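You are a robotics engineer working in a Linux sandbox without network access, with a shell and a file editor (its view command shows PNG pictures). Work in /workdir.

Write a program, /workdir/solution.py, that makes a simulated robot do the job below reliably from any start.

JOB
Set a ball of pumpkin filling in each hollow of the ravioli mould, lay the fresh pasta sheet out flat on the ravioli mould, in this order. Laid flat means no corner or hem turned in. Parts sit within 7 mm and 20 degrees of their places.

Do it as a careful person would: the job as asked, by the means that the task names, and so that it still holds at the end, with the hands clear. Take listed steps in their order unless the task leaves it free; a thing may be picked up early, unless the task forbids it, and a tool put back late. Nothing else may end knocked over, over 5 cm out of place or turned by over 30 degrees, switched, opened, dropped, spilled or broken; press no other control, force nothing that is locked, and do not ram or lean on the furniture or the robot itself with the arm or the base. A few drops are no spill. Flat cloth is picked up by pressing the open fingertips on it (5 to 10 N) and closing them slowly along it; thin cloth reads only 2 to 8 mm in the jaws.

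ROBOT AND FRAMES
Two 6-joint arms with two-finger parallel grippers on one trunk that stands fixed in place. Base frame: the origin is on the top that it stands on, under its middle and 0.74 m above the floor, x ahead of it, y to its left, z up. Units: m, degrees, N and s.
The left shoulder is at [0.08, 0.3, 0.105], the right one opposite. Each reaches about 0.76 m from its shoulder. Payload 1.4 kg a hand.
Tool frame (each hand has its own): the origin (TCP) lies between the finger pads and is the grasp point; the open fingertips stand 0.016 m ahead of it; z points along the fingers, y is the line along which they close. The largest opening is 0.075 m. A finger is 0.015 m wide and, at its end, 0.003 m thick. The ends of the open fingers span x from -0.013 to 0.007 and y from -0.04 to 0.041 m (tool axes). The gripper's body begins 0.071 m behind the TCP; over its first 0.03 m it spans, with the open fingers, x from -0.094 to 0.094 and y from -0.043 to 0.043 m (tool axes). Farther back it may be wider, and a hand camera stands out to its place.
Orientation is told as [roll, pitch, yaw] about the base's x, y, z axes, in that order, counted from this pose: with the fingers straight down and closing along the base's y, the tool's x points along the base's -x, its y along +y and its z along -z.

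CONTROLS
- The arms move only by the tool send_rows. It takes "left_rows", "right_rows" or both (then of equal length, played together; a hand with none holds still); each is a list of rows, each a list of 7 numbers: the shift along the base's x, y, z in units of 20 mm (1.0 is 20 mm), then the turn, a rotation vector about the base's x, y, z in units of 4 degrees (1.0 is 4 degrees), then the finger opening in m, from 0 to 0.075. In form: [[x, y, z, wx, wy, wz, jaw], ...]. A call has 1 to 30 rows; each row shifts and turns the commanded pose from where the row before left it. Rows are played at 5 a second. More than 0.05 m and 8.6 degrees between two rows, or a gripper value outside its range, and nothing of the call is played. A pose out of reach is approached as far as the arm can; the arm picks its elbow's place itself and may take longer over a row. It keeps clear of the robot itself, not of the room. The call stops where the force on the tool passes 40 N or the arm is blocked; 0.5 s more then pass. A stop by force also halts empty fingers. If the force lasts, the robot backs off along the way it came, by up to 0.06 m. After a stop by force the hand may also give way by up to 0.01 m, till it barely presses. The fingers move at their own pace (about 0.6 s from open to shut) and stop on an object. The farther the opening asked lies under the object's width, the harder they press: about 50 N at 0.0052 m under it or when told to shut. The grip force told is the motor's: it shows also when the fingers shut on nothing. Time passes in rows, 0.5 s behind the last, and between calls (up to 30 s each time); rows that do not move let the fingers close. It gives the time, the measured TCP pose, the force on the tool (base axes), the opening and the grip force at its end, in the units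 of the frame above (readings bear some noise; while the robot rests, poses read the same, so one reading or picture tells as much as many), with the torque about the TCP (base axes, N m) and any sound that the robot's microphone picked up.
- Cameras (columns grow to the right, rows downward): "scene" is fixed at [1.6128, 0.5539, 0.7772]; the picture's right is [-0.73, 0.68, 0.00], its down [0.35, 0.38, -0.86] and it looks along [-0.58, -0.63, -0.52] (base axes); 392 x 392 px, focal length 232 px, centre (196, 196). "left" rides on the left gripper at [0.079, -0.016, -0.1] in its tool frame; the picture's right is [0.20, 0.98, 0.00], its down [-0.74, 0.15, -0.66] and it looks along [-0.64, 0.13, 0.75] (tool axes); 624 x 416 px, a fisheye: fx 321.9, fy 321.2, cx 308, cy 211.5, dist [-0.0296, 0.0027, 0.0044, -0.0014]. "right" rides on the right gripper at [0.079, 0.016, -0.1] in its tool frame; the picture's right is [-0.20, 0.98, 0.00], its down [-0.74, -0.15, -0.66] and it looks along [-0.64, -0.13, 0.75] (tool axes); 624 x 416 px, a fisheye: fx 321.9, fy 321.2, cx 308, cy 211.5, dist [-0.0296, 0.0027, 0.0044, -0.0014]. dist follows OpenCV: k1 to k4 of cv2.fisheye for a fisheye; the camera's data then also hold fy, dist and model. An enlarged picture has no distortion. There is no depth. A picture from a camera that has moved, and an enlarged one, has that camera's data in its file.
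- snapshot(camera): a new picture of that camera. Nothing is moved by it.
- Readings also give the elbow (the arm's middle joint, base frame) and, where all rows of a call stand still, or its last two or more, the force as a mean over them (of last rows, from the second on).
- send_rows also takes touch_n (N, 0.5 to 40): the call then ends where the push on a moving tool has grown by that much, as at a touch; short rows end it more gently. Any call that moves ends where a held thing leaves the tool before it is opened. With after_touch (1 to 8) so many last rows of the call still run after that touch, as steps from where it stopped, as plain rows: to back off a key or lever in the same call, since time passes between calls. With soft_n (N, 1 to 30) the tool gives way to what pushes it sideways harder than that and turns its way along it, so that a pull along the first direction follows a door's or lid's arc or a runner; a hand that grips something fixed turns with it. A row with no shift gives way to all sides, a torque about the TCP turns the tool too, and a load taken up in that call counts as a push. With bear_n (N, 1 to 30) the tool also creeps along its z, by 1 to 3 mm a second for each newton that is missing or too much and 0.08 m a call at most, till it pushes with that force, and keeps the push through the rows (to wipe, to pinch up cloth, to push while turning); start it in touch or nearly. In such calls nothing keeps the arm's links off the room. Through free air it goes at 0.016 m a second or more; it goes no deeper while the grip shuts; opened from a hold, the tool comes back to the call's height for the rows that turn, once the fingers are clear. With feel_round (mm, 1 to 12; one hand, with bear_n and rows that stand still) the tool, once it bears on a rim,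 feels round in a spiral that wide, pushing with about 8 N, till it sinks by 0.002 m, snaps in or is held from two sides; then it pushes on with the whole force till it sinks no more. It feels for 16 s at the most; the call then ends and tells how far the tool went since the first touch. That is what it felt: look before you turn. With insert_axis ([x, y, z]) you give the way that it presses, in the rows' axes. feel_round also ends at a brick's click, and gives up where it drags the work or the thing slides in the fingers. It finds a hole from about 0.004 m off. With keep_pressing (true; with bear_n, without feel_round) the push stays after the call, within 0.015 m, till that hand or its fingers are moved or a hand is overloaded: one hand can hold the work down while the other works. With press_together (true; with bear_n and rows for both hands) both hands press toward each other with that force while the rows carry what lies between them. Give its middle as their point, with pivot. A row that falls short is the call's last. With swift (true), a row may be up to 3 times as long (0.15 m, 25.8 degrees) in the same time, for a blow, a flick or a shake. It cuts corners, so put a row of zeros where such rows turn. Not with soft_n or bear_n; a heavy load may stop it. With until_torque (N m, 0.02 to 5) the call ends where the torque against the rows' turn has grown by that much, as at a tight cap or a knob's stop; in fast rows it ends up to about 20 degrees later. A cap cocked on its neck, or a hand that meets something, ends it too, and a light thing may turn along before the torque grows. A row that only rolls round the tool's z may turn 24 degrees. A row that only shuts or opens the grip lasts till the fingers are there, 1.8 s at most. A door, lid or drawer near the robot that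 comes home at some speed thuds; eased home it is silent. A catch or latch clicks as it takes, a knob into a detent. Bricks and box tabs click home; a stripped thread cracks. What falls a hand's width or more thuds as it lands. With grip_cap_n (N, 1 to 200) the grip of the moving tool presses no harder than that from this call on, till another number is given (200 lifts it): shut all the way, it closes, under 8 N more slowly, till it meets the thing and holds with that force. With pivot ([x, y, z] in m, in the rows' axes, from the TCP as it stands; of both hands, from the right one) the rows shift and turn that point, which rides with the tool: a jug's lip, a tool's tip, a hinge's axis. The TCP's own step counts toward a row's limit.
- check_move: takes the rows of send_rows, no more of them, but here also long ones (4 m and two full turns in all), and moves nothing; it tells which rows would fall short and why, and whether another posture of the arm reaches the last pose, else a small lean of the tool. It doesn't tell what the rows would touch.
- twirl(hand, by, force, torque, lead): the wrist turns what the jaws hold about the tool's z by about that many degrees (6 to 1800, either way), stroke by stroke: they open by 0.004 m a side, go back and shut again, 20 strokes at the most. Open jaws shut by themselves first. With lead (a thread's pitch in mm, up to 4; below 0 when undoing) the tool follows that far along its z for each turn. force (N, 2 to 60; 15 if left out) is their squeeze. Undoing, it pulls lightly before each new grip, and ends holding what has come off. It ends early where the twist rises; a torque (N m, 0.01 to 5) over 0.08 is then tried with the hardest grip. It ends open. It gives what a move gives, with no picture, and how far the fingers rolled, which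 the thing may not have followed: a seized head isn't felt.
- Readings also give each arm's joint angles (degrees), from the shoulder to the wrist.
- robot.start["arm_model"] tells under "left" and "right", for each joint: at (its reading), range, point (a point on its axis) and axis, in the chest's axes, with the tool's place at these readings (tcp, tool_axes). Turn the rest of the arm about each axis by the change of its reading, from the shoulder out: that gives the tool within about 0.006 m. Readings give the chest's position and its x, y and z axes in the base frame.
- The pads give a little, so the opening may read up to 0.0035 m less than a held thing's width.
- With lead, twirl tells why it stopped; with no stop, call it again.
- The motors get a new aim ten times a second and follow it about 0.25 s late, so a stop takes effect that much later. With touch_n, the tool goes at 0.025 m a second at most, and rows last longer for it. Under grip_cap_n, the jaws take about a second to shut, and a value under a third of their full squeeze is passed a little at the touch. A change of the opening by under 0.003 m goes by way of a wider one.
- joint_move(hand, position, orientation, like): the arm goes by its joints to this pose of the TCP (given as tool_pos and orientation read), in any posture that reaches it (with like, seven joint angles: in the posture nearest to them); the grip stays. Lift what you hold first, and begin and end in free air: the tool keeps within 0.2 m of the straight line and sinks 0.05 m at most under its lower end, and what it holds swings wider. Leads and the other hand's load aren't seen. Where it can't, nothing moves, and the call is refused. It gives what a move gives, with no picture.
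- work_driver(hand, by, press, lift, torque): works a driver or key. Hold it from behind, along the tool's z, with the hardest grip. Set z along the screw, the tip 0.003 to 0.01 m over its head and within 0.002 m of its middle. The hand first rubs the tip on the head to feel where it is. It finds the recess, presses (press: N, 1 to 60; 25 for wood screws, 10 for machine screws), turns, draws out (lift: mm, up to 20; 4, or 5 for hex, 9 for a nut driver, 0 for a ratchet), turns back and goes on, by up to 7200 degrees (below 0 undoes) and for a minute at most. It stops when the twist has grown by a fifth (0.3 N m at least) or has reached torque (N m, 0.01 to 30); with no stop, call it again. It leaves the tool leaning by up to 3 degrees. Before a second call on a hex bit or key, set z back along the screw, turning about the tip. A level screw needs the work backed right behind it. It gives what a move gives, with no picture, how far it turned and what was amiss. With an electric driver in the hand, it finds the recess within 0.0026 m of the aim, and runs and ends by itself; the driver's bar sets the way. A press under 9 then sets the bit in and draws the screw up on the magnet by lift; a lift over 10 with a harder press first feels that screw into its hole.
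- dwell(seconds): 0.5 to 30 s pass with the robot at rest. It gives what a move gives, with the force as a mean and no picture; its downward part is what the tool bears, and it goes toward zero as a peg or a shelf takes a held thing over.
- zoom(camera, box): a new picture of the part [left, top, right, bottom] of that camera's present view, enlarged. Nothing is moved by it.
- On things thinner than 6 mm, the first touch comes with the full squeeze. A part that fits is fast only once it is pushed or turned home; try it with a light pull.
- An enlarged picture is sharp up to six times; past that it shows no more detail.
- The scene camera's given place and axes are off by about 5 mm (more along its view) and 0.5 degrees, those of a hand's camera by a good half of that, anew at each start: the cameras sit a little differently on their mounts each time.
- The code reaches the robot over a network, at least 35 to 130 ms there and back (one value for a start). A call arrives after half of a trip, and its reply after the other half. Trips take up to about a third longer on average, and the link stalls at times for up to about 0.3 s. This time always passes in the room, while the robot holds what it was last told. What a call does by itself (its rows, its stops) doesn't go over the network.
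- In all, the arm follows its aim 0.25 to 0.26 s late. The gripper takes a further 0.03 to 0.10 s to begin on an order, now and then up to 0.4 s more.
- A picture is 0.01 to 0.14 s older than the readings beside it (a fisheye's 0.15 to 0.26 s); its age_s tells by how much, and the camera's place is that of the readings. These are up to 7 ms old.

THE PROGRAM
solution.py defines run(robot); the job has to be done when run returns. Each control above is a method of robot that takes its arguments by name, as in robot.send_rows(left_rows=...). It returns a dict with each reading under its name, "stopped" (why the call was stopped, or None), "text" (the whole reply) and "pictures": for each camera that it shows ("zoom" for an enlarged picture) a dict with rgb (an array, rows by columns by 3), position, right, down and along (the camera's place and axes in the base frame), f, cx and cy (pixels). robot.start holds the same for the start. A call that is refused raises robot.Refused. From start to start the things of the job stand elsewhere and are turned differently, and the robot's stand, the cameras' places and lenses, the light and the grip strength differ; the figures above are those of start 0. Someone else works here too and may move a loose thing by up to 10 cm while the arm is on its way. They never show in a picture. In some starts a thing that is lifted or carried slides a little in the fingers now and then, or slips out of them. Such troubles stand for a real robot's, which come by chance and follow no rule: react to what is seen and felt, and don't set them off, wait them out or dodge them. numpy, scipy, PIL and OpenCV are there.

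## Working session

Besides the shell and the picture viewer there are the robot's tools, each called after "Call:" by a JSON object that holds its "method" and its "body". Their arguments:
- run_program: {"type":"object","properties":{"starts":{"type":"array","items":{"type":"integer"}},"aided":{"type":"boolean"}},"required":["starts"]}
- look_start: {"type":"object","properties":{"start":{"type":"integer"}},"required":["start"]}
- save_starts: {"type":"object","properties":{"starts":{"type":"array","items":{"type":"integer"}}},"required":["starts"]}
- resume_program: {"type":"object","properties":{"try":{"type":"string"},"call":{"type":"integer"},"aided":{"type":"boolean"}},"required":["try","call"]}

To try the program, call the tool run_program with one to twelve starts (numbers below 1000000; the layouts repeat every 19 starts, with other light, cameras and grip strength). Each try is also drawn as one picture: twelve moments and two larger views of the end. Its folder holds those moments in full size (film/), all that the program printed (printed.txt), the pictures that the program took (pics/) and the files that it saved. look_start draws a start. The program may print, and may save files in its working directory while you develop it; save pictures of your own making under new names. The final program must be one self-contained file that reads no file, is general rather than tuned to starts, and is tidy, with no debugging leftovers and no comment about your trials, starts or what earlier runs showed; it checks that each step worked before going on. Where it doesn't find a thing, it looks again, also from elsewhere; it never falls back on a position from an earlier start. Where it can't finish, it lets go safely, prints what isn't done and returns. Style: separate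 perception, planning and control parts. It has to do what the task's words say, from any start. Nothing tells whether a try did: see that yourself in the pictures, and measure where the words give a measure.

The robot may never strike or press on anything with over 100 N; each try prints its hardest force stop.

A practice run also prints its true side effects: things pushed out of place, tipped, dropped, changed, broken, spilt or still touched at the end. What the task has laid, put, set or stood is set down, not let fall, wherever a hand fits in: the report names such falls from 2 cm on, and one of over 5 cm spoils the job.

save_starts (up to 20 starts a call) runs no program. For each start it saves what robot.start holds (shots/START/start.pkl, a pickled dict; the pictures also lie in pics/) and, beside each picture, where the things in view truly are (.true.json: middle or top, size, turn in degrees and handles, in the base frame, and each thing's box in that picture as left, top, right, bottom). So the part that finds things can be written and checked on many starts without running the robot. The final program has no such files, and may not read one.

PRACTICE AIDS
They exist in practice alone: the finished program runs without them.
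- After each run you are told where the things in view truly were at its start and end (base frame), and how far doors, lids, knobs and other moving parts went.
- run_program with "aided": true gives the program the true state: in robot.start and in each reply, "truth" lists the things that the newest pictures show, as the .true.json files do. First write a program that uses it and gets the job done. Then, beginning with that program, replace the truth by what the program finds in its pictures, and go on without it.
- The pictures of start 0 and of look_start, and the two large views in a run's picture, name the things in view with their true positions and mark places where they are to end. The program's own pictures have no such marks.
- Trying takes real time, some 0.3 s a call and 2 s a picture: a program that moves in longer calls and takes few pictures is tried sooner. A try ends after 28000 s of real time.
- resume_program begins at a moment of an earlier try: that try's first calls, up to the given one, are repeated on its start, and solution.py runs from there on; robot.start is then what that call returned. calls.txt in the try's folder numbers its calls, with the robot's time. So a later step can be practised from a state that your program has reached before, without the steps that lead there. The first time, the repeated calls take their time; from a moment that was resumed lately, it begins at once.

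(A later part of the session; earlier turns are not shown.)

```bash
cd /workdir; cat src/m_plan.py src/n_plan_sheet.py
```

```text
# =============================================================== PLANNING

class Kinematics:
    """What one arm can reach, from the robot's own model of it and the error learnt about that."""

    def __init__(self, model, chest):
        joints = [i for i, axis in enumerate(model['axis']) if np.linalg.norm(axis) > 0.5]
        self.zero = np.radians(model['at'])[joints]
        self.limits = np.radians(model['range'])[joints]
        self.points = np.array(model['point'])[joints] + chest
        self.axes = unit(np.array(model['axis'])[joints])
        self.tool = Pose(np.array(model['tcp']) + chest,
                         Rotation.from_matrix(np.array(model['tool_axes']).T).as_matrix())
        self.base = at_height(self.points[0], 0.0)
        self.error = np.zeros((2, 3))      # shift and turn from read to true, in axes that swing with the arm

    def azimuth(self, point):
        return heading(point - self.base)

    def radius(self, point):
        return flat_distance(point, self.base)

    def swing(self, point):
        return about_z(self.azimuth(point))

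    def true(self, read):
        return read.nudged((self.error @ self.swing(read.p).T).ravel())

    def read(self, true):
        return true.nudged(-(self.error @ self.swing(true.p).T).ravel())

    def forward(self, angles):
        """The tool's pose, and each joint's place and axis."""
        link, points, axes = Pose(np.zeros(3), np.eye(3)), [], []
        for point, axis, angle in zip(self.points, self.axes, angles - self.zero):
            points.append(link.world(point))
            axes.append(link.R @ axis)
            rotation = turn(axis * angle)
            link = Pose(link.world(point - rotation @ point), link.R @ rotation)
        return Pose(link.world(self.tool.p), link.R @ self.tool.R), np.array(points), np.array(axes)

    def reaches(self, pose, margin=4):
        """Whether joint angles that stay a margin inside their ranges give a tool pose."""
        pose = self.read(pose)
        low, high = self.limits[:, 0] + np.radians(margin), self.limits[:, 1] - np.radians(margin)
        angles = np.radians([self.azimuth(pose.p - 0.15 * pose.R[:, 2]) * self.axes[0, 2], 15, 100, 50, 90, 0])
        jaws = self.forward(angles)[0].R.T @ pose.R[:, 1]
        angles[5] = np.arctan2(-jaws[0], jaws[1]) * np.sign(self.axes[5] @ self.tool.R[:, 2])
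        for _ in range(20):
            angles = np.clip(angles, low, high)
            tool, points, axes = self.forward(angles)
            error = np.r_[pose.p - tool.p, 0.15 * turn_of(pose.R @ tool.R.T)]
            if np.linalg.norm(error) < 3e-4:
                return True
            jacobian = np.vstack([np.cross(axes, tool.p - points).T, 0.15 * axes.T])
            step = np.linalg.solve(jacobian.T @ jacobian + 1e-5 * np.eye(6), jacobian.T @ error)
            angles = angles + step * min(1, 0.4 / np.abs(step).max())
        return False

    def leaned(self, pose, margin=3):
        """The pose, leaned outwards about the fingertips as far as it takes to reach it; or None."""
        axis = -direction(self.azimuth(pose.p) + 90)
        for lean in range(0, 66, 3):
            candidate = tips_at(tips_of(pose), turn(axis * np.radians(lean)) @ pose.R)
            if self.reaches(candidate, margin):
                return candidate
        return None

    def line(self, start, goal, step):
        """Poses on the straight way from start to goal, leaned where they must be."""
        return [self.leaned(pose, 2) or pose for pose in straight(start, goal, step)[:-1]] + [goal]

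    def arc(self, start, goal, step):
        """Poses from start to goal that swing round the shoulder."""
        def polar(pose):
            azimuth = self.azimuth(pose.p)
            relative = about_z(-azimuth) @ pose.R @ FINGERS_DOWN
            return np.r_[azimuth, self.radius(pose.p), pose.p[2],
                         Rotation.from_matrix(relative).as_euler('xyz', degrees=True)]

        def pose_of(x):
            return Pose(self.base + x[1] * direction(x[0]) + x[2] * UP, attitude(x[3], x[4], x[5] + x[0]))

        first, last = polar(start), polar(goal)
        rough = [pose_of(x) for x in np.linspace(first, last, 9)]
        count = 8 * max(steps_between(a, b, step) for a, b in zip(rough, rough[1:]))
        between = [pose_of(x) for x in np.linspace(first, last, int(count) + 2)[1:-1]]
        return [self.leaned(pose, 2) or pose for pose in between] + [goal]

    def routes(self, start, goal, clearance, step):
        """Ways from start to goal that keep the TCP above a clearance, the shortest first."""
        def raised(pose, height, radius=0.0):
            point = at_height(pose.p, max(pose.p[2], height))
            point += direction(self.azimuth(point)) * max(0.0, radius - self.radius(point))
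            return self.leaned(Pose(point, pose.R), 2) or Pose(point, pose.R)

        if flat_distance(start.p, goal.p) < 0.012 and steps_between(start, goal, 1.0) < 3:
            yield self.line(start, goal, 0.02)
        for height, radius in ((clearance, 0.0), (clearance, 0.24), (0.13, 0.0), (0.17, 0.3)):
            stops = [raised(start, height), raised(start, height, radius),
                     raised(goal, height, radius), raised(goal, height)]
            path = self.line(start, stops[0], 0.02)
            for a, b in zip(stops, stops[1:]):
                path += self.arc(a, b, step)
            yield path + self.line(stops[-1], goal, 0.02)


def tips_of(pose):
    return pose.world([0.0, 0.0, FINGER_REACH])


def tips_at(point, axes):
    return Pose(point - FINGER_REACH * axes[:, 2], axes)


def steps_between(start, goal, step, turn_step=7.0):
    return max(np.linalg.norm(goal.p - start.p) / step,
               np.degrees(np.linalg.norm(turn_of(goal.R @ start.R.T))) / turn_step)


def straight(start, goal, step, turn_step=7.0):
    """Evenly spaced poses on the straight way from start to goal."""
    count = max(1, int(np.ceil(steps_between(start, goal, step, turn_step))))
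    change = np.r_[goal.p - start.p, turn_of(goal.R @ start.R.T)]
    return [start.nudged(change * i / count) for i in range(1, count + 1)]


def parking_pose(kinematics):
    azimuth = 70 * np.sign(kinematics.base[1])
    return Pose(kinematics.base + 0.27 * direction(azimuth) + 0.14 * UP, attitude(0, 0, azimuth))


def view_poses(kinematics, point, height, yaw=None):
    """Poses at a height from which the hand's camera looks at a point, facing a yaw if it can; best first."""
    azimuth = kinematics.azimuth(point)
    least = np.interp(kinematics.radius(point), [0.11, 0.2], [75, 0])
    yaws = [azimuth - np.sign(azimuth) * aside for aside in (least, min(least + 40, 95), -45, 90)]
    for yaw in yaws if yaw is None else [azimuth + wrap(yaw - azimuth, 180)] + yaws:
        for lean in range(0, 46, 3):
            axes = turn(-direction(azimuth + 90) * np.radians(lean)) @ attitude(0, 0, yaw)
            camera, sight = axes @ CAMERA, axes @ CLEAR_SIGHT
            place = at_height(point - camera - sight * (MOULD_TOP - height - camera[2]) / sight[2], height)
            place += direction(kinematics.azimuth(place)) * max(0.0, 0.14 - kinematics.radius(place))
            if kinematics.reaches(Pose(place, axes), 3):
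                yield Pose(place, axes)
                break


def pitches(preferred=0):
    """The hand's pitches, from the preferred one outwards; below zero the fingers point away from the camera."""
    return sorted(range(-36, 33, 4), key=lambda pitch: abs(pitch - preferred + 1))


def stances(kinematics, point, pitch):
    """Attitudes of one pitch, fingertips level, in which the arm can work at a point; the handiest first."""
    azimuth = kinematics.azimuth(point)
    stations = [at_height(point + 0.012 * direction(azimuth), z) for z in (0.085, 0.028)]
    for aside in (0, 30, -30, 60, -60, 90, -90):
        axes = attitude(0, pitch, azimuth - aside * np.sign(azimuth))
        if all(kinematics.reaches(Pose(station, axes)) for station in stations):
            yield axes
        elif aside == 0 and kinematics.radius(point) > 0.3:
            return


# The sheet is pinched at the middle of a short hem and drawn lengthwise onto the mould.
# Its pose and the mould's are taken with their x axes pointing the way of that draw.

PINCH_OPENING = 0.05
PINCH = np.array([SHEET[0] - 0.015, 0.0, 0.0])      # the middle between the fingers, on the sheet
FOOTING = PINCH + np.array([[0.031, 0.0, 0.0], [-0.031, 0.0, 0.0]])
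# Stations of the fingertips, from the middle of the mould's top. At the first the sheet hangs beside the mould,
# whose edge then brushes its tail back; at the last but one the tail still shows beyond that edge.
STATIONS = np.array([[-0.15, 0.0, 0.124], [-0.05, 0.0, 0.122], [-0.015, 0.0, 0.098], [0.014, 0.0, 0.064],
                     [0.034, 0.0, 0.03], [0.061, 0.0, 0.013]])


@dataclass
class Hold:
    """How the hand holds the sheet: the side to which its camera stands, and its pitch."""
    kinematics: Kinematics
    side: int
    pitch: float

    def level(self, yaw, point):
        """The pose with both fingertips level at a point, on a sheet of some yaw."""
        return tips_at(point, attitude(0, self.pitch, yaw + 90 * self.side))

    def rock(self, yaw, point):
        """The least turn about the pinched fold, which so stays level, by which the arm reaches a point; or None."""
        outward = np.sign(direction(yaw) @ (self.kinematics.base - point))
        return next((outward * angle for angle in range(0, 37, 4)
                     if self.kinematics.reaches(self.rocked(yaw, point, outward * angle), 3)), None)

    def rocked(self, yaw, point, angle):
        return tips_at(point, turn(direction(yaw + 90) * np.radians(angle)) @ self.level(yaw, point).R)

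    def at(self, yaw, point):
        angle = self.rock(yaw, point)
        if angle is not None:
            return self.rocked(yaw, point, angle)
        return self.kinematics.leaned(self.level(yaw, point)) or self.level(yaw, point)

    def over(self, mould, point):
        return self.at(mould.yaw, mould.world(point))


def holds(kinematics, sheet, mould):
    """Holds with which an arm can pinch the sheet and draw it over the mould, the most upright first."""
    spot = at_height(sheet.world(PINCH), BLOCK_TOP)
    spot += 0.01 * direction(kinematics.azimuth(spot))
    found = []
    for hold in (Hold(kinematics, side, pitch) for side in (-1, 1) for pitch in pitches()):
        if all(kinematics.reaches(hold.level(sheet.yaw, spot + z * UP)) for z in (0.03, -0.01)):
            rocks = [hold.rock(mould.yaw, point) for point in mould.world(STATIONS[[0, 1, -1]])]
            if None not in rocks:
                found.append((abs(hold.pitch) + 0.7 * np.abs(rocks).max(), hold))
    return [hold for _, hold in sorted(found, key=lambda entry: entry[0])]


def footing(sheet, board, shifts=np.zeros(3)):
    """How far inside the block's top both pinching fingers stand, with the sheet shifted."""
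    block = Support(board, BLOCK)
    return -np.max([block.overhang(foot + shifts) for foot in sheet.world(FOOTING)], 0)


def strokes(sheet, board):
    """Ways of a fingertip on the sheet that slide its hem onto the block, as (start, shift); best first.

    The finger presses near the edge that leads, as cloth can be pulled but not pushed.
    """
    shifts = grid([0.16, 0.16], 0.004)
    shift = min(shifts[footing(sheet, board, shifts) > 0.017], key=np.linalg.norm)
    way = unit(shift)
    block = Support(board, BLOCK)
    places = grid(SHEET - 0.012, 0.005)
    spots = at_height(sheet.p, BLOCK_TOP + SHEET_THICKNESS) + places @ sheet.R.T
    along = way @ sheet.R
    ahead = np.min((SHEET - places[:, :2] * np.sign(along[:2])) / (np.abs(along[:2]) + 1e-6), 1)
    aside = np.abs(np.cross(spots - sheet.world(0.25 * PINCH), way)[:, 2])
    lengths = np.linspace(0, min(np.linalg.norm(shift), 0.05), 11)
    on_block = np.array([block.overhang(spots + length * way) < -0.011 for length in lengths])
    room = lengths[np.maximum(np.cumprod(on_block, 0).sum(0) - 1, 0)]
    cost = ahead + 0.6 * aside + 1.5 * (lengths[-1] - room)
    for index in sorted(np.nonzero(room > 0.3 * lengths[-1])[0], key=cost.__getitem__)[:60:6]:
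        yield spots[index], room[index] * way


def pressing_poses(kinematics, start, shift):
    """Poses of the shut fingers on a point from which they can make a stroke, the most upright first."""
    far = max(start, start + shift, key=kinematics.radius) + 0.025 * UP
    far += 0.008 * direction(kinematics.azimuth(far))
    asides = (0, 45, -45, 90, -90) if kinematics.radius(far) < 0.53 else (70, -70, 90, -90)
    for aside in asides:
        pose = kinematics.leaned(tips_at(far, attitude(0, 0, kinematics.azimuth(far) + aside)))
        if pose is not None and pose.R[2, 2] < -0.68:
            yield tips_at(start, pose.R)
```

```bash
cd /workdir; cat src/p_arm.py src/q_search.py
```

```text
# ================================================================ CONTROL

class Unfinished(Exception):
    """The job cannot go on."""


class Interrupted(Exception):
    """A move was stopped, fell short or had no clear way."""


class Arm:
    """One arm: its readings, its moves and its camera."""

    def __init__(self, robot, side):
        self.robot, self.side = robot, side
        self.kinematics = Kinematics(robot.start['arm_model'][side], np.array(robot.start['chest position']))
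        self._note(robot.start)
        self._sent = self._read
        self.jaw = min(self.opening, FULL_OPENING)
        self.mount_errors, self.pose_errors = [], []
        self._picture = None

    def _note(self, reply):
        self._read = Pose(np.array(reply[self.side + '_tool_pos']), attitude(*reply[self.side + '_orientation']))
        self.opening = reply[self.side + '_gripper_width']
        self.force = np.array(reply[self.side + '_contact_force'])

    @property
    def tool(self):
        return self.kinematics.true(self._read)

    @property
    def aim(self):
        return self.kinematics.true(self._sent)

    def _rows(self, poses):
        path = [self._sent] + [self.kinematics.read(pose) for pose in poses]
        return [[*map(float, (b.p - a.p) / 0.02), *map(float, np.degrees(turn_of(b.R @ a.R.T)) / 4), float(self.jaw)]
                for a, b in zip(path, path[1:])]

    def _send(self, rows, **options):
        for first in range(0, len(rows), 30):
            reply = self.robot.send_rows(**{self.side + '_rows': rows[first:first + 30]}, **options)
            self._note(reply)
            if reply['stopped'] or 'out of reach' in reply['text']:
                self._sent = self._read
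                raise Interrupted(reply['stopped'] or 'out of reach')

    def can(self, way, onward=()):
        """Whether the arm gets along a way, and on through a few more poses, without meeting the robot."""
        some = way[::-1][::1 + len(way) // (30 - len(onward))][::-1] + list(onward)
        try:
            return 'every row is in reach' in self.robot.check_move(**{self.side + '_rows': self._rows(some)})['text']
        except self.robot.Refused:
            return False

    def play(self, poses, rest=1):
        """Go through poses, a row for each unless it is too long, and rest at the last."""
        poses = [pose for a, b in zip([self.aim] + poses, poses) for pose in straight(a, b, 0.046, 8.2)]
        self._send(self._rows(poses + poses[-1:] * rest))
        self._sent = self.kinematics.read(poses[-1])

    def line(self, goal, step=0.02, rest=1):
        self.play(self.kinematics.line(self.aim, goal, step), rest)

    def shift(self, offset, step=0.02, rest=1):
        self.play(straight(self.aim, self.aim.shifted(offset), step), rest)

    def settle(self, point, step=0.01, tolerance=0.0008):
        """Bring the TCP to a point in free air, making up for what the soft joints leave."""
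        self.shift(point - self.aim.p, step)
        for _ in range(3):
            left = point - self.tool.p
            if not tolerance < np.linalg.norm(left) < 0.008:
                break
            self.shift(left, step)

    def press_down(self, free, most, give=0.004):
        """Sink by free, then in small steps until the joints give way by so much; whether they did within most."""
        start, trailing = self.aim.p[2], 0.003
        self.shift(-free * UP, 0.005)
        while True:
            lag = self.tool.p[2] - self.aim.p[2]
            trailing = min(trailing, lag)
            if lag - trailing >= give or start - self.aim.p[2] > most:
                return lag - trailing >= give
            self.shift(-0.0025 * UP)

    def drag(self, shift):
        """Draw the pressed fingertips by a shift, leading them as far as friction makes them trail."""
        start, way = self.tool.p, unit(shift)
        for _ in range(5):
            left = np.linalg.norm(shift) - (self.tool.p - start) @ way
            if left < 0.002 or flat_distance(self.tool.p, self.aim.p) > 0.03:
                break
            self.shift((left + 0.003) * way, 0.005)

    def let_up(self, height):
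        """Take the strain off pressed fingertips and lift them."""
        self.line(Pose(self.tool.p + height * UP, self.aim.R), 0.008, rest=0)

    def rise(self, height, step=0.02):
        if self.aim.p[2] < height - 0.003:
            goal = Pose(at_height(self.aim.p, height), self.aim.R)
            self.line(self.kinematics.leaned(goal, 2) or goal, step, rest=0)

    def way_to(self, goal, clearance=0.085, step=0.035):
        """A clear way to a pose, or None."""
        if not self.kinematics.reaches(goal, 1):
            return None
        return next(filter(self.can, self.kinematics.routes(self.aim, goal, clearance, step)), None)

    def travel(self, goal, clearance=0.085, step=0.035):
        way = self.way_to(goal, clearance, step)
        if way is None:
            raise Interrupted('no clear way')
        self.play(way)

    def set_jaws(self, *openings, **options):
        """Stand still and take the fingers through openings, a row for each."""
        self.jaw = openings[-1]
        self._send([[0.0] * 6 + [float(opening)] for opening in openings + openings[-1:] * 2], **options)

    def look(self):
        self._picture = self.robot.snapshot(camera=self.side)['pictures'][self.side]
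        if self.opening > 0.045 and len(self.mount_errors) < 9:
            error = mount_error(self._picture, self._read, self.opening)
            if error is not None:
                self.mount_errors += [error] * (3 if self.opening > 0.07 else 1)
        return self.last_view()

    def last_view(self):
        mount = np.median(self.mount_errors, 0) if self.mount_errors else np.zeros(3)
        return hand_view(self._picture, self._read, self.tool, self.opening, mount)

    def calibrate(self, mould):
        """Learn the hand's true tilt and height from the level mould just seen; gives the mould as it truly lies."""
        before = self.tool
        levelling = np.cross(mould.R[:, 2], UP)
        sunk = MOULD_TOP - (before.p + turn(levelling) @ (mould.p - before.p))[2]
        self.pose_errors.append(self.kinematics.error + [sunk * UP, levelling @ self.kinematics.swing(before.p)])
        self.kinematics.error = np.median(self.pose_errors, 0)
        return Pose(self.tool.world(before.local(mould.p)), self.tool.R @ before.R.T @ mould.R)


class Workplace:
    """The robot, and where it last saw the mould."""

    SCENE_SPOTS = ((0.42, 0.18), (0.2, -0.12), (0.2, 0.45), (0.5, -0.35), (0.55, 0.55), (0.15, -0.55))
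    VIEW_HEIGHT = 0.14

    def __init__(self, robot):
        self.robot = robot
        self.arms = [Arm(robot, side) for side in ('left', 'right')]
        self.scene = View(robot.start['pictures']['scene'])
        self.active = None
        self.mould = None

    def use(self, arm):
        """Hand the work to an arm; the other one goes out of its way."""
        if arm is not self.active:
            for other in self.arms:
                if other is not arm:
                    other.travel(parking_pose(other.kinematics), 0.12)
        self.active = arm
        return arm

    def arms_for(self, *points):
        """Both arms: first the one at work while it reaches the points with ease, else the nearer one."""
        def strain(arm):
            return max(arm.kinematics.radius(point) for point in points) - 0.12 * (arm is self.active)
        return sorted(self.arms, key=strain)

    def scene_view(self, point, half):
        """An enlarged picture of the scene camera round a point, or None if that is out of its sight."""
        size = np.array(self.scene.rgb.shape[1::-1])
        pixel = self.scene.project(at_height(point, MOULD_TOP))
        depth = self.scene.camera.local(at_height(point, MOULD_TOP))[2]
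        if depth < 0.1:
            return None
        radius = np.clip(half * self.scene.focal[0] / depth, 25, size.min() / 2)
        if np.any(np.abs(pixel - size / 2) > size / 2 + radius / 2):
            return None
        pixel = np.clip(pixel, radius, size - radius)
        box = [int(value) for value in np.r_[pixel - radius, pixel + radius]]
        return View(self.robot.zoom(camera='scene', box=box)['pictures']['zoom'])

    def hand_view(self, arm, point, height=VIEW_HEIGHT, yaw=None):
        """Take a hand's camera over a point; gives its view, or None if it cannot get there."""
        self.use(arm)
        ways = (arm.way_to(pose, min(height, 0.1)) for pose in view_poses(arm.kinematics, point, height, yaw))
        way = next(filter(None, ways), None)
        if way is None:
            return None
        arm.play(way)
        return arm.look()

    def views(self, hints, arms):
        """Views of the table for a thing that is not in sight, the likeliest and quickest first."""
        spots = [np.array([x, y, 0.0]) for x, y in self.SCENE_SPOTS]
        for point in hints:
            yield self.hand_view(min(arms, key=self.arms_for(point).index), point)
        for point in hints + spots:
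            yield self.scene_view(point, 0.3)
        for arm in arms:
            inward = -np.sign(arm.kinematics.base[1])
            for radius, azimuth in ((0.38, 0), (0.38, 35), (0.38, 70), (0.2, 25), (0.25, -55)):
                yield self.hand_view(arm, arm.kinematics.base + radius * direction(inward * azimuth))
            for point in spots[:3]:
                yield self.scene_view(point, 0.3)

    def search(self, finder, hints=(), arms=None):
        """What a finder first makes out in a view of the table, or None."""
        found = (finder(view) for view in self.views(list(hints), arms or self.arms) if view is not None)
        return next((thing for thing in found if thing is not None), None)

    def search_mould(self, arms=None):
        def anywhere(view):
            return find_mould(view, np.array([0.35, 0.0, 0.0]), 0.6, tilt_spread=3.0 if view.fisheye else 0.7)

        mould = self.search(anywhere, [] if self.mould is None else [self.mould.p], arms)
        if mould is None:
            raise Unfinished('the mould was not found')
        self.mould = mould if self.mould is None else mould.facing(self.mould.yaw)

    def survey_mould(self, arm, height=VIEW_HEIGHT):
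        """Look at the whole mould with a hand's camera, following it if it was moved; gives that view."""
        for _ in range(4):
            view = self.hand_view(arm, self.mould.p, height)
            found = None if view is None else find_mould(view, self.mould.p, 0.15)
            if found is None:
                self.search_mould([arm])
                continue
            moved = flat_distance(found.p, self.mould.p)
            self.mould = found.facing(self.mould.yaw)
            if moved < 0.04:
                self.mould = arm.calibrate(self.mould)
                debug('survey', arm.side, self.mould.p * 1000, round(self.mould.yaw, 1))
                return arm.last_view()
        raise Unfinished('the mould could not be seen from close by')

    def track_mould(self, view):
        """The mould in a close view, if it is still where it was."""
        mould = find_mould(view, self.mould.p, 0.025, self.mould.yaw)
        self.mould = mould or self.mould
        return mould

    def back_off(self):
        """Take the working hand up and away from whatever has stopped it."""
        with contextlib.suppress(Interrupted):
            if self.active is not None:
                self.active.rise(max(0.07, min(0.14, self.active.aim.p[2] + 0.02)), 0.01)

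    def withdraw(self):
        """Set down what a hand still holds, and take the hands clear."""
        for arm in self.arms:
            if arm.jaw < 0.001 and arm.opening > 0.0015:
                with contextlib.suppress(Interrupted):
                    arm.press_down(0.005, arm.tool.p[2], 0.002)
                arm.set_jaws(arm.opening + 0.015)
            with contextlib.suppress(Interrupted):
                arm.rise(0.14)
                arm.travel(parking_pose(arm.kinematics), 0.14)
```

```bash
cd /workdir; cat src/r_fill.py src/s_cover.py src/z_run.py; cat dev/build.sh dev/tail.py dev/xs.py dev/sub.py dev/ld.py
```

```text
class Filling:
    """The first step: a ball into each hollow."""

    GRIP = np.array([-0.001, 0.0, 0.014])      # where a ball's middle is held, in tool axes
    OPENING = 0.05
    HOVER = 0.07

    def __init__(self, place):
        self.place = place
        self.filled = np.zeros(len(HOLLOWS), bool)
        self.loose = []
        self.hints = []
        self.pitch = None          # of the hand while it carries a ball, which so stays upright

    def run(self):
        self.place.search_mould()
        for _ in range(50):
            try:
                if self.pitch is not None:
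                    self.deliver(self.place.active)
                elif not self.filled.all():
                    self.fetch()
                elif self.inspect(self.place.active):
                    return
            except Interrupted as reason:
                debug('interrupted', reason)
                self.place.back_off()
        raise Unfinished(f'{np.sum(~self.filled)} of the hollows have no ball')

    def inspect(self, arm):
        """Look at the whole mould and note which hollows hold a ball; whether all do."""
        if self.pitch is None:
            arm.jaw = 0.0 if arm.mount_errors else FULL_OPENING
        view = self.place.survey_mould(arm, Workplace.VIEW_HEIGHT if self.pitch is None else self.HOVER)
        covered, seen = filled_hollows(view, self.place.mould)
        if self.pitch is None:
            self.filled = np.where(seen, covered, self.filled)
        if covered.any() or not seen.all(): debug('inspect', covered.astype(int), seen.astype(int), true_balls(self.place))
        return self.filled.all()

    def next_hollow(self, arm):
        hollows = self.place.mould.world(HOLLOWS)
        index = min(np.nonzero(~self.filled)[0], key=lambda i: arm.kinematics.radius(hollows[i]))
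        return index, hollows[index]

    def loose_in(self, view):
        """The balls in a view that lie on the table, the platter or the mould, but in no hollow."""
        def is_loose(ball):
            point = ball.on_level(BALL_HEIGHT)
            fits = np.linalg.norm(ball.p - point) < 0.03 + 0.18 * np.linalg.norm(point - view.camera.p)
            seated = min(flat_distance(ball.on_level(SEAT_HEIGHT), hollow)
                         for hollow in self.place.mould.world(HOLLOWS)) < (0.02 if view.fisheye else 0.045)
            return ball.sight[2] < -0.2 and fits and not seated and -0.1 < point[0] < 0.8 and abs(point[1]) < 0.85

        return list(filter(is_loose, find_balls(view)))

    @staticmethod
    def stance(arm, point, pitch):
        """An attitude of a pitch in which the arm gets to a point clear of the robot, or None."""
        inward = -0.008 * direction(arm.kinematics.azimuth(point))
        return next((axes for axes in stances(arm.kinematics, point, pitch)
                     if arm.way_to(Pose(at_height(point + inward, 0.024), axes))), None)

    def fetch(self):
        """Take a loose ball, with an arm and at a pitch that serve for setting it down too."""
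        if not self.loose:
            balls = self.place.search(lambda view: self.loose_in(view) or None, self.hints)
            if balls is None:
                if self.inspect(self.place.arms_for(self.place.mould.p)[0]):
                    return
                raise Unfinished(f'no ball was found for {np.sum(~self.filled)} of the hollows')
            self.loose = [ball.on_level(BALL_HEIGHT) for ball in balls]
        arms = self.place.arms_for(np.mean(self.loose, 0), self.place.mould.p)
        self.loose.sort(key=arms[0].kinematics.radius)
        guess = self.loose.pop(0)
        self.hints = [guess]
        for arm in arms:
            self.place.use(arm)
            if not arm.pose_errors and self.inspect(arm):
                return
            hollow = self.next_hollow(arm)[1]
            for pitch in pitches():
                axes = self.stance(arm, guess, pitch) if any(True for _ in stances(arm.kinematics, hollow, pitch)) else None
                if axes is not None and self.stance(arm, hollow, pitch) is not None:
                    self.pitch = pitch if self.take(arm, guess, axes) else None
                    if self.pitch is None: debug('take failed', arm.side, guess * 1000, 'pitch', pitch, round(arm.opening * 1000, 1))
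                    return

    def take(self, arm, guess, axes):
        """Close in on the ball at a guess and grip it; whether that worked."""
        arm.jaw = self.OPENING
        arm.travel(Pose(at_height(guess, self.HOVER + 0.005), axes), self.HOVER + 0.005)
        low = False
        for _ in range(5):
            seen = sorted((ball.p for ball in self.loose_in(arm.look()) if ball.whole > 0.4),
                          key=lambda point: flat_distance(point, guess))
            there = bool(seen) and flat_distance(seen[0], guess) < (0.015 if low else 0.04)
            if not low or not there:
                unseen = [old for old in self.loose if all(flat_distance(old, new) > 0.04 for new in seen)]
                self.loose = seen[there:] + unseen
            if not there:
                break
            guess = seen[0]
            grasp = Pose(guess - axes @ self.GRIP, axes)
            if low and flat_distance(grasp.p, arm.tool.p) < 0.007:
                arm.settle(grasp.p)
                arm.set_jaws(0.0, grip_cap_n=7)
                if self.holds(arm):
                    return True
                arm.set_jaws(self.OPENING)
                break
            low = flat_distance(grasp.p, arm.tool.p) < 0.025
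            if low:
                over = Pose(at_height(grasp.p, max(arm.aim.p[2] - 0.02, grasp.p[2] + 0.014)), axes)
                arm.play(straight(arm.aim, over, 0.02) + straight(over, grasp.shifted(0.012 * UP), 0.012))
            else:
                arm.travel(Pose(at_height(grasp.p, self.HOVER + 0.005), axes), self.HOVER + 0.005)
        return False

    @staticmethod
    def holds(arm):
        return 0.018 < arm.opening < 0.036

    def deliver(self, arm):
        """Carry the held ball over an empty hollow and set it in."""
        index, hollow = self.next_hollow(arm)
        axes = next((axes for pitch in pitches(self.pitch)
                     for axes in [self.stance(arm, hollow, pitch)] if axes is not None), None)
        if axes is None:
            raise Unfinished('a hollow is out of reach')
        start = arm.tool.p
        arm.travel(Pose(at_height(hollow - axes @ self.GRIP, self.HOVER - 0.003), axes), self.HOVER, 0.03)
        for attempt in range(8):
            if not self.holds(arm):
                debug('lost ball')
                self.pitch, self.loose, self.hints = None, [], [arm.tool.p, (arm.tool.p + start) / 2, start]
                self.inspect(arm)
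                return
            view = arm.look()
            mould = self.place.track_mould(view)
            if mould is None:
                debug('mould lost')
                self.inspect(arm)
                return
            error = self.way_to_seat(arm, view, mould, index)
            sideways = np.hypot(*error[:2])
            if attempt > 2: debug('put', index, 'err', error * 1000)
            if error[2] > -0.003 and sideways < (0.0013 if attempt < 4 else 0.003):
                arm.set_jaws(arm.opening + 0.009)
                self.pitch, self.filled[index] = None, True
                arm.rise(self.HOVER)
                return
            if sideways > 0.004 and error[2] < -0.008:
                arm.shift(at_height(error, 0), rest=0)
                arm.settle(arm.aim.p + (error[2] + 0.005) * UP)
            else:
                arm.settle(arm.tool.p + error)

    def way_to_seat(self, arm, view, mould, index):
        """The shift that centres the held ball in a hollow, with the fingertips just over the mould."""
        expected = arm.tool.world(self.GRIP)
        ball = ball_near(view, expected)
        error = HOLLOWS[index] - mould.local(expected if ball is None else ball.p)
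        tips = arm.tool.world([[x, y, FINGER_REACH] for x in (-0.005, 0.005) for y in (-0.017, 0.017)])
        error[2] = 0.0015 - mould.local(tips)[:, 2].min()
        if ball is None: debug('   held ball not seen')
        return about_z(mould.yaw) @ error


class Covering:
    """The second step: the sheet onto the filled mould."""

    def __init__(self, place):
        self.place = place
        self.sheet = self.board = None

    def run(self):
        self.search()
        arm = self.place.arms_for(self.sheet.p, self.place.mould.p)[0]
        for _ in range(14):
            try:
                self.survey(arm)
                if self.board is not None and footing(self.sheet, self.board) < 0.008:
                    self.slide(arm)
                    continue
                chosen, hold = self.choose_hold()
                if chosen is not arm:
                    arm = chosen
                elif self.carry(arm, hold):
                    return
            except Interrupted as reason:
                debug('interrupted', reason)
                self.place.back_off()
        raise Unfinished('the sheet is not laid on the mould')

    def note(self, sheet, board):
        self.sheet = sheet.facing(heading(self.place.mould.p - sheet.p))
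        self.place.mould = self.place.mould.facing(self.sheet.yaw)
        self.board = board

    def search(self):
        found = self.place.search(lambda view: find_sheet(view, view.middle(), 0.3, self.place.mould),
                                  [] if self.sheet is None else [self.sheet.p])
        if found is None:
            raise Unfinished('the sheet was not found')
        self.note(*found)

    def survey(self, arm):
        """Look at the whole sheet and its board with a hand's camera, following it if it was moved."""
        if not arm.pose_errors:
            self.place.survey_mould(arm)
        arm.jaw = 0.0
        for _ in range(4):
            view = self.place.hand_view(arm, self.sheet.world(0.3 * PINCH), 0.13, self.sheet.yaw + 90)
            found = None if view is None else find_sheet(view, self.sheet.p, 0.15, self.place.mould)
            if found is None:
                debug('sheet not seen')
                self.search()
                continue
            moved = flat_distance(found[0].p, self.sheet.p)
            self.note(*found)
            debug('sheet', self.sheet.p * 1000, round(self.sheet.yaw, 1), 'board', self.board and (self.board.p * 1000, round(self.board.yaw, 1), round(footing(self.sheet, self.board) * 1000)), true_sheet(self.place))
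            if moved < 0.06:
                return
        raise Unfinished('the sheet could not be seen from close by')

    def slide(self, arm):
        """Slide the sheet on its board with the shut fingers, towards where its hem can be pinched."""
        for start, shift in strokes(self.sheet, self.board):
            for pose in pressing_poses(arm.kinematics, start, shift):
                way = arm.way_to(pose.shifted(0.018 * UP))
                if way is not None and arm.can(way, [pose, pose.shifted(shift)]):
                    arm.play(way)
                    touched = arm.press_down(0.008, 0.036, 0.003)
                    debug('slide', start * 1000, shift * 1000, touched, tips_of(arm.tool) * 1000, (arm.tool.p - arm.aim.p) * 1000, arm.force)
                    if touched:
                        arm.drag(shift)
                        debug('slid', tips_of(arm.tool) * 1000, (arm.tool.p - arm.aim.p) * 1000, arm.force)
                    arm.let_up(0.02)
                    return
        raise Unfinished('the hem of the sheet cannot be brought onto the board')

    def choose_hold(self):
        """An arm and a hold for the draw that keep clear of the robot."""
        mould = self.place.mould
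        for arm in self.place.arms_for(self.sheet.p, mould.p):
            self.place.use(arm)
            for hold in holds(arm.kinematics, self.sheet, mould):
                pinch = hold.level(self.sheet.yaw, at_height(self.sheet.world(PINCH), BLOCK_TOP - 0.005))
                way = arm.way_to(pinch.shifted(0.03 * UP))
                points = (*STATIONS, STATIONS[-1] + [0.008, 0.0, -0.006])
                if way is not None and arm.can(way, [pinch] + [hold.over(mould, point) for point in points]):
                    debug('hold', arm.side, hold.side, hold.pitch, [hold.rock(mould.yaw, p) for p in mould.world(STATIONS)])
                    return arm, hold
        raise Unfinished('no hand can draw the sheet onto the mould')

    def carry(self, arm, hold):
        """Rehearse the draw with the empty hand, then pinch the sheet and draw it; whether it was laid."""
        place = self.place
        arm.jaw = 0.0
        seen = []
        for point in (STATIONS[-2], STATIONS[0]):
            arm.travel(hold.over(place.mould, point), 0.08)
            seen.append(place.track_mould(arm.look()))
            if seen[-1] is None:
                debug('rehearsal: mould not seen', point)
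                place.survey_mould(arm)
                return False
        at_landing, at_entry = seen
        gripped = self.pinch(arm, hold)
        if gripped is None:
            return False
        offset = (gripped - PINCH) * [1, 1, 0]
        lifted = hold.at(self.sheet.yaw, tips_of(arm.aim) + 0.04 * UP)
        self.draw(arm, [lifted, hold.over(at_entry, STATIONS[0] + offset)])
        debug('entry', true_sheet(place, True), round(arm.opening * 1000, 1))
        now = place.track_mould(arm.look())
        debug('mould now', now and at_entry.local(now.p) * 1000, 'landing', at_entry.local(at_landing.p) * 1000)
        for bias in (0, 0.01):
            moulds = [at_entry, at_entry] + [at_landing] * 4
            path = [hold.over(mould, point + offset + [0, bias * share, 0]) for mould, point, share in zip(moulds, STATIONS, (1, 1, 0.8, 0.4, 0, 0))]
            self.draw(arm, path[:2])
            debug('edge', true_sheet(place, True))
            self.draw(arm, path[2:-1])
            arm.look()
            debug('tail', at_landing.local(tips_of(arm.tool)) * 1000, true_sheet(place, True), round(arm.opening * 1000, 1))
            keep(place, arm, at_landing, offset)
            if bias == 0:
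                self.draw(arm, path[-3::-1])
                debug('back', true_sheet(place, True))
        self.draw(arm, path[-1:])
        arm.set_jaws(0.008, 0.016, 0.024, 0.032, 0.04)
        arm.rise(0.09, 0.01)
        debug('laid', true_sheet(place, True))
        arm.jaw = 0.0
        place.hand_view(arm, place.mould.p)
        keep(place, arm, None, None)
        return True

    @staticmethod
    def draw(arm, stations):
        path = [arm.aim]
        for station in stations:
            path += arm.kinematics.line(path[-1], station, 0.008)
        arm.play(path[1:])

    def see_hem(self, view, spread):
        """Place the sheet anew from a view close to its hem; whether it is still about where it was."""
        view = view.without(view.covered_by(self.place.mould.world(grid(MOULD, 0.005))))
        supports = supports_of(self.board, self.place.mould)
        sheet, support, _ = fit_sheet(view, dough_image(view), self.sheet, supports, self.sheet.world(PINCH), spread)
        debug('   hem', self.sheet.local(sheet.p) * 1000, round(sheet.yaw - self.sheet.yaw, 1), round(support, 2))
        if support < 0.3:
            return False
        if self.board is not None:
            self.board = Pose(sheet.world(self.sheet.local(self.board.p)), sheet.R @ self.sheet.R.T @ self.board.R)
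        self.sheet = sheet
        return True

    def pinch(self, arm, hold):
        """Press the open fingers on the hem and shut them; gives the point of the sheet that is held, or None."""
        def stand():
            spot = drape(self.sheet.world([PINCH]), supports_of(self.board, self.place.mould))[0]
            return hold.level(self.sheet.yaw, spot)

        arm.jaw = PINCH_OPENING
        arm.travel(stand().shifted(0.025 * UP), 0.08)
        if not self.see_hem(arm.look(), 0.01):
            return None
        for _ in range(3):
            arm.line(stand().shifted(0.017 * UP), 0.01)
            if not arm.press_down(0.008, 0.036):
                return None
            sunk = stand().p[2] - arm.tool.p[2]
            view = arm.look().raised(sunk)
            keep(self.place, arm, self.sheet, self.board, sunk)
            if not self.see_hem(view, 0.0003):
                return None
            gripped = self.sheet.local(tips_of(arm.tool))
            debug('touch', round(sunk * 1000, 1), gripped * 1000, round(wrap(heading(arm.tool.R[:, 1]) - self.sheet.yaw, 180), 1), (arm.tool.p - arm.aim.p) * 1000, arm.force)
            if abs(gripped[0] - PINCH[0]) < 0.005 and abs(gripped[1]) < 0.007:
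                break
            arm.let_up(0.012)
        arm.set_jaws(*np.linspace(PINCH_OPENING, 0, 9)[1:], grip_cap_n=200)
        debug('closed', np.degrees(turn_of(arm.tool.R @ arm.aim.R.T)) @ self.sheet.R, self.sheet.local(tips_of(arm.tool)) * 1000)
        arm.shift(0.018 * UP, 0.006)
        debug('pinched', round(arm.opening * 1000, 1))
        if arm.opening > 0.002:
            return gripped
        arm.shift(-0.008 * UP, 0.006)
        arm.set_jaws(0.015, 0.03, PINCH_OPENING)
        return None


def run(robot):
    place = Workplace(robot)
    try:
        Filling(place).run()
        Covering(place).run()
    except (Unfinished, Interrupted) as reason:
        print('Not done:', reason)
    place.withdraw()
#!/bin/bash
cd /workdir; cat src/*.py $1 dev/tail.py > solution.py; python3 -c "import ast;ast.parse(open('solution.py').read())"; date

# ---- development only
import pickle as _pk, traceback as _tb
np.set_printoptions(precision=1,suppress=True,linewidth=200)
_T=[0,0]
def debug(*a): print(f'[{_T[0]} {_T[1]:.0f}s]',*a)
class _Proxy:
    def __init__(s,robot):
        s.r=robot;s.Refused=robot.Refused;s.start=dict(robot.start);s.log=[];s.last=s.start;s.truth=None
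        if 'arm_model' not in s.start: s.start['arm_model']=_ARM
        if 'left_tool_pos' not in s.start:
            s.start.update(robot.dwell(seconds=0.5));s.last=s.start
        if 'scene' not in s.start.get('pictures',{}): s.start['pictures']=robot.snapshot(camera='scene')['pictures']
    def __getattr__(s,name):
        def call(**kw):
            r=getattr(s.r,name)(**kw);_T[0]+=1
            if 'time_s' in r:
                s.last=r;_T[1]=r['time_s']
                extra=[l for l in r['text'].split('\n') if not l.startswith(('left_','right_','time_s','chest','left joints','right joints'))]
                if extra: debug('!',[e[:150] for e in extra],r['left_tool_pos'])
            for k,p in r.get('pictures',{}).items():
                side=kw['camera'] if kw['camera']!='scene' else 'left'
                s.truth=r.get('truth')
                s.log.append(dict(tag=f"c{_T[0]} {_T[1]:.0f}s",cam=kw['camera'],pic=p,p=np.array(s.last[side+'_tool_pos']),R=attitude(*s.last[side+'_orientation']),w=s.last[side+'_gripper_width'],truth=r.get('truth')))
            return r
        return call
_run=globals().get('experiment') or run
def run(robot):
    p=_Proxy(robot)
    try: _run(p)
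    except Exception as e:
        print('CRASH',repr(e),[(f.name,f.lineno) for f in _tb.extract_tb(e.__traceback__)][-5:]);raise SystemExit(1)
    finally:
        _pk.dump(p.log,open('log.pkl','wb'))
_ARM={'left': {'at': [0.23, 24.85, 0.0, 72.66, 82.2, 89.78, 0.48], 'range': [[-148.0, 173.0], [-88.0, 118.0], [0.0, 0.0], [2.0, 175.0], [-88.0, 88.0], [2.0, 178.0], [-118.0, 118.0]], 'point': [[0.06, 0.3, -0.0409], [0.08, 0.2999, 0.0], [0.08, 0.2999, 0.0], [0.1909, 0.2994, 0.2396], [0.4417, 0.2984, 0.2671], [0.4815, 0.2983, 0.1933], [0.4422, 0.2983, 0.1578]], 'axis': [[0.0, 0.0, -1.0], [0.004, 1.0, 0.0], [0.0, 0.0, 0.0], [0.004, 1.0, 0.0], [0.004, 1.0, 0.0], [1.0, -0.004, 0.0051], [-0.005, 0.0038, 1.0]], 'slides': [False, False, False, False, False, False, False], 'tcp': [0.3989, 0.2976, 0.0265], 'tool_axes': [[-1.0, -0.0043, -0.005], [-0.0043, 1.0, -0.0038], [0.005, -0.0038, -1.0]]}, 'right': {'at': [0.26, 24.9, 0.0, 72.73, 81.94, 89.71, 0.53], 'range': [[-148.0, 173.0], [-88.0, 118.0], [0.0, 0.0], [2.0, 175.0], [-88.0, 88.0], [2.0, 178.0], [-118.0, 118.0]], 'point': [[0.06, -0.3, -0.0409], [0.08, -0.2999, 0.0], [0.08, -0.2999, 0.0], [0.1911, -0.2994, 0.2395], [0.4419, -0.2982, 0.2664], [0.482, -0.2981, 0.1927], [0.4427, -0.2981, 0.1571]], 'axis': [[0.0, 0.0, 1.0], [-0.0046, 1.0, 0.0], [0.0, 0.0, 0.0], [-0.0046, 1.0, 0.0], [-0.0046, 1.0, 0.0], [-1.0, -0.0046, -0.0074], [0.0074, 0.0051, -1.0]], 'slides': [False, False, False, False, False, False, False], 'tcp': [0.3997, -0.2972, 0.0258], 'tool_axes': [[-1.0, 0.0047, -0.0074], [0.0047, 1.0, 0.0051], [0.0074, 0.0051, -1.0]]}}
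def true_sheet(place,rel=False):
    robot=place.robot
    if robot.start.get('truth') is None: return ''
    T=robot.truth or []
    if rel: place.scene_view(place.mould.p,0.2);T=robot.truth or []
    for t in T:
        if t['name']=='ravioli mould' and 'centre' in t: _M[:]=[Pose(at_height(t['centre'],MOULD_TOP),about_z(t['yaw']))]
    fmt=lambda a: str((np.array(a)*1000).round().astype(int).tolist()).replace(' ','')
    out=''
    for x in T:
        if x['name']=='fresh pasta sheet':
            C=np.array(x['own_corners'])
            if rel:
                m=_M[0].facing(place.mould.yaw);out+=f"TRUE {fmt(m.local(np.array(x['centre'])))} {fmt(m.local(C))} {x['lies_open']}"
            else: out+=f"TRUE {fmt(x['centre'])} {heading(C[0]+C[3]-C[1]-C[2]):.1f} hem {fmt((C[0]+C[3])/2)}"
        if x['name']=='pasta board' and not rel: out+=f" board {fmt(x['centre'][:2])} {x['yaw']}"
    return out
_M=[]
def true_balls(place):
    T=place.robot.truth or [];ms=[t for t in T if t['name']=='ravioli mould' and 'centre' in t]
    if not ms: return ''
    m=Pose(at_height(ms[0]['centre'],MOULD_TOP),about_z(ms[0]['yaw']));o=[]
    for b in T:
        if b['name']!='pumpkin filling ball': continue
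        d=m.local(np.array(b['centre']))-HOLLOWS;d=d[np.linalg.norm(d[:,:2],axis=1).argmin()]*1000
        if np.hypot(*d[:2])<25: o.append(f"{d[0]:.0f},{d[1]:.0f},z{d[2]+26:.0f},t{b.get('tilt')}")
    return ' '.join(o)
def keep(place,arm,*extra):
    e=[e for e in place.robot.log if e['cam']==arm.side][-1]
    e['extra']=[(x.p,x.R) if isinstance(x,Pose) else x for x in extra]
_look=Arm.last_view
def _last_view(self):
    e=[e for e in self.robot.log if e['cam']==self.side][-1]
    e['true']=(self.tool.p,self.tool.R);e['mount']=np.median(self.mount_errors,0) if self.mount_errors else np.zeros(3)
    return _look(self)
Arm.last_view=_last_view
def experiment(robot):
    place=Workplace(robot)
    place.search_mould()
    arm=place.arms[0];arm.jaw=FULL_OPENING
    place.survey_mould(arm)
    try: Covering(place).run()
    except (Unfinished, Interrupted) as reason: print('Not done:', reason)
    place.withdraw()
def sub(f,a,b):
    f='/workdir/src/'+f if '/' not in f else f
    s=open(f).read();assert s.count(a)==1,(f,s.count(a),a);open(f,'w').write(s.replace(a,b))
def between(f,a,b,new):
    f='/workdir/src/'+f if '/' not in f else f
    s=open(f).read();i=s.index(a);j=s.index(b,i) if b else len(s);open(f,'w').write(s[:i]+new+s[j:])
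import sys,glob,pickle,time,json
sys.path.insert(0,'/workdir/dev')
exec(''.join(open(f).read() for f in sorted(glob.glob('/workdir/src/*.py'))))
from mont import mont
np.set_printoptions(precision=1,suppress=True,linewidth=200)
def truth_of(s):
    return json.load(open(f'/workdir/shots/{s%19}/pics/000_scene.true.json'))['things']
def th(T,n): return [t for t in T if t['name']==n]
def draw(im,view,P,col=(0,0,255),r=1):
    for u,v in view.project(np.array(P).reshape(-1,3)):
        if abs(u)<5000 and abs(v)<5000: cv2.circle(im,(int(round(u)),int(round(v))),r,col,-1)
def draw_mould(im,view,m):
    sp=np.array([direction(a) for a in range(0,360,30)])
    draw(im,view,m.world((HOLLOWS[:,None]+HOLLOW_RADIUS*sp).reshape(-1,3)));draw(im,view,m.world(rectangle_outline(LINING,0.012)[0]))
def debug(*a): pass
def hv(e,mt=np.zeros(3)):
    if e['cam']=='scene': return View(e['pic'])
    t=Pose(e['p'],e['R']);return hand_view(e['pic'],t,Pose(*e['true']) if 'true' in e else t,e['w'],e.get('mount',mt))
def load(run): return pickle.load(open(glob.glob(f'/workdir/runs/{run}*/log.pkl')[0] if not run[-1].isdigit() else f'/workdir/runs/{run}/log.pkl','rb'))
def tpose(t,z): return Pose(at_height(t['centre'],z),about_z(t['yaw']))
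```

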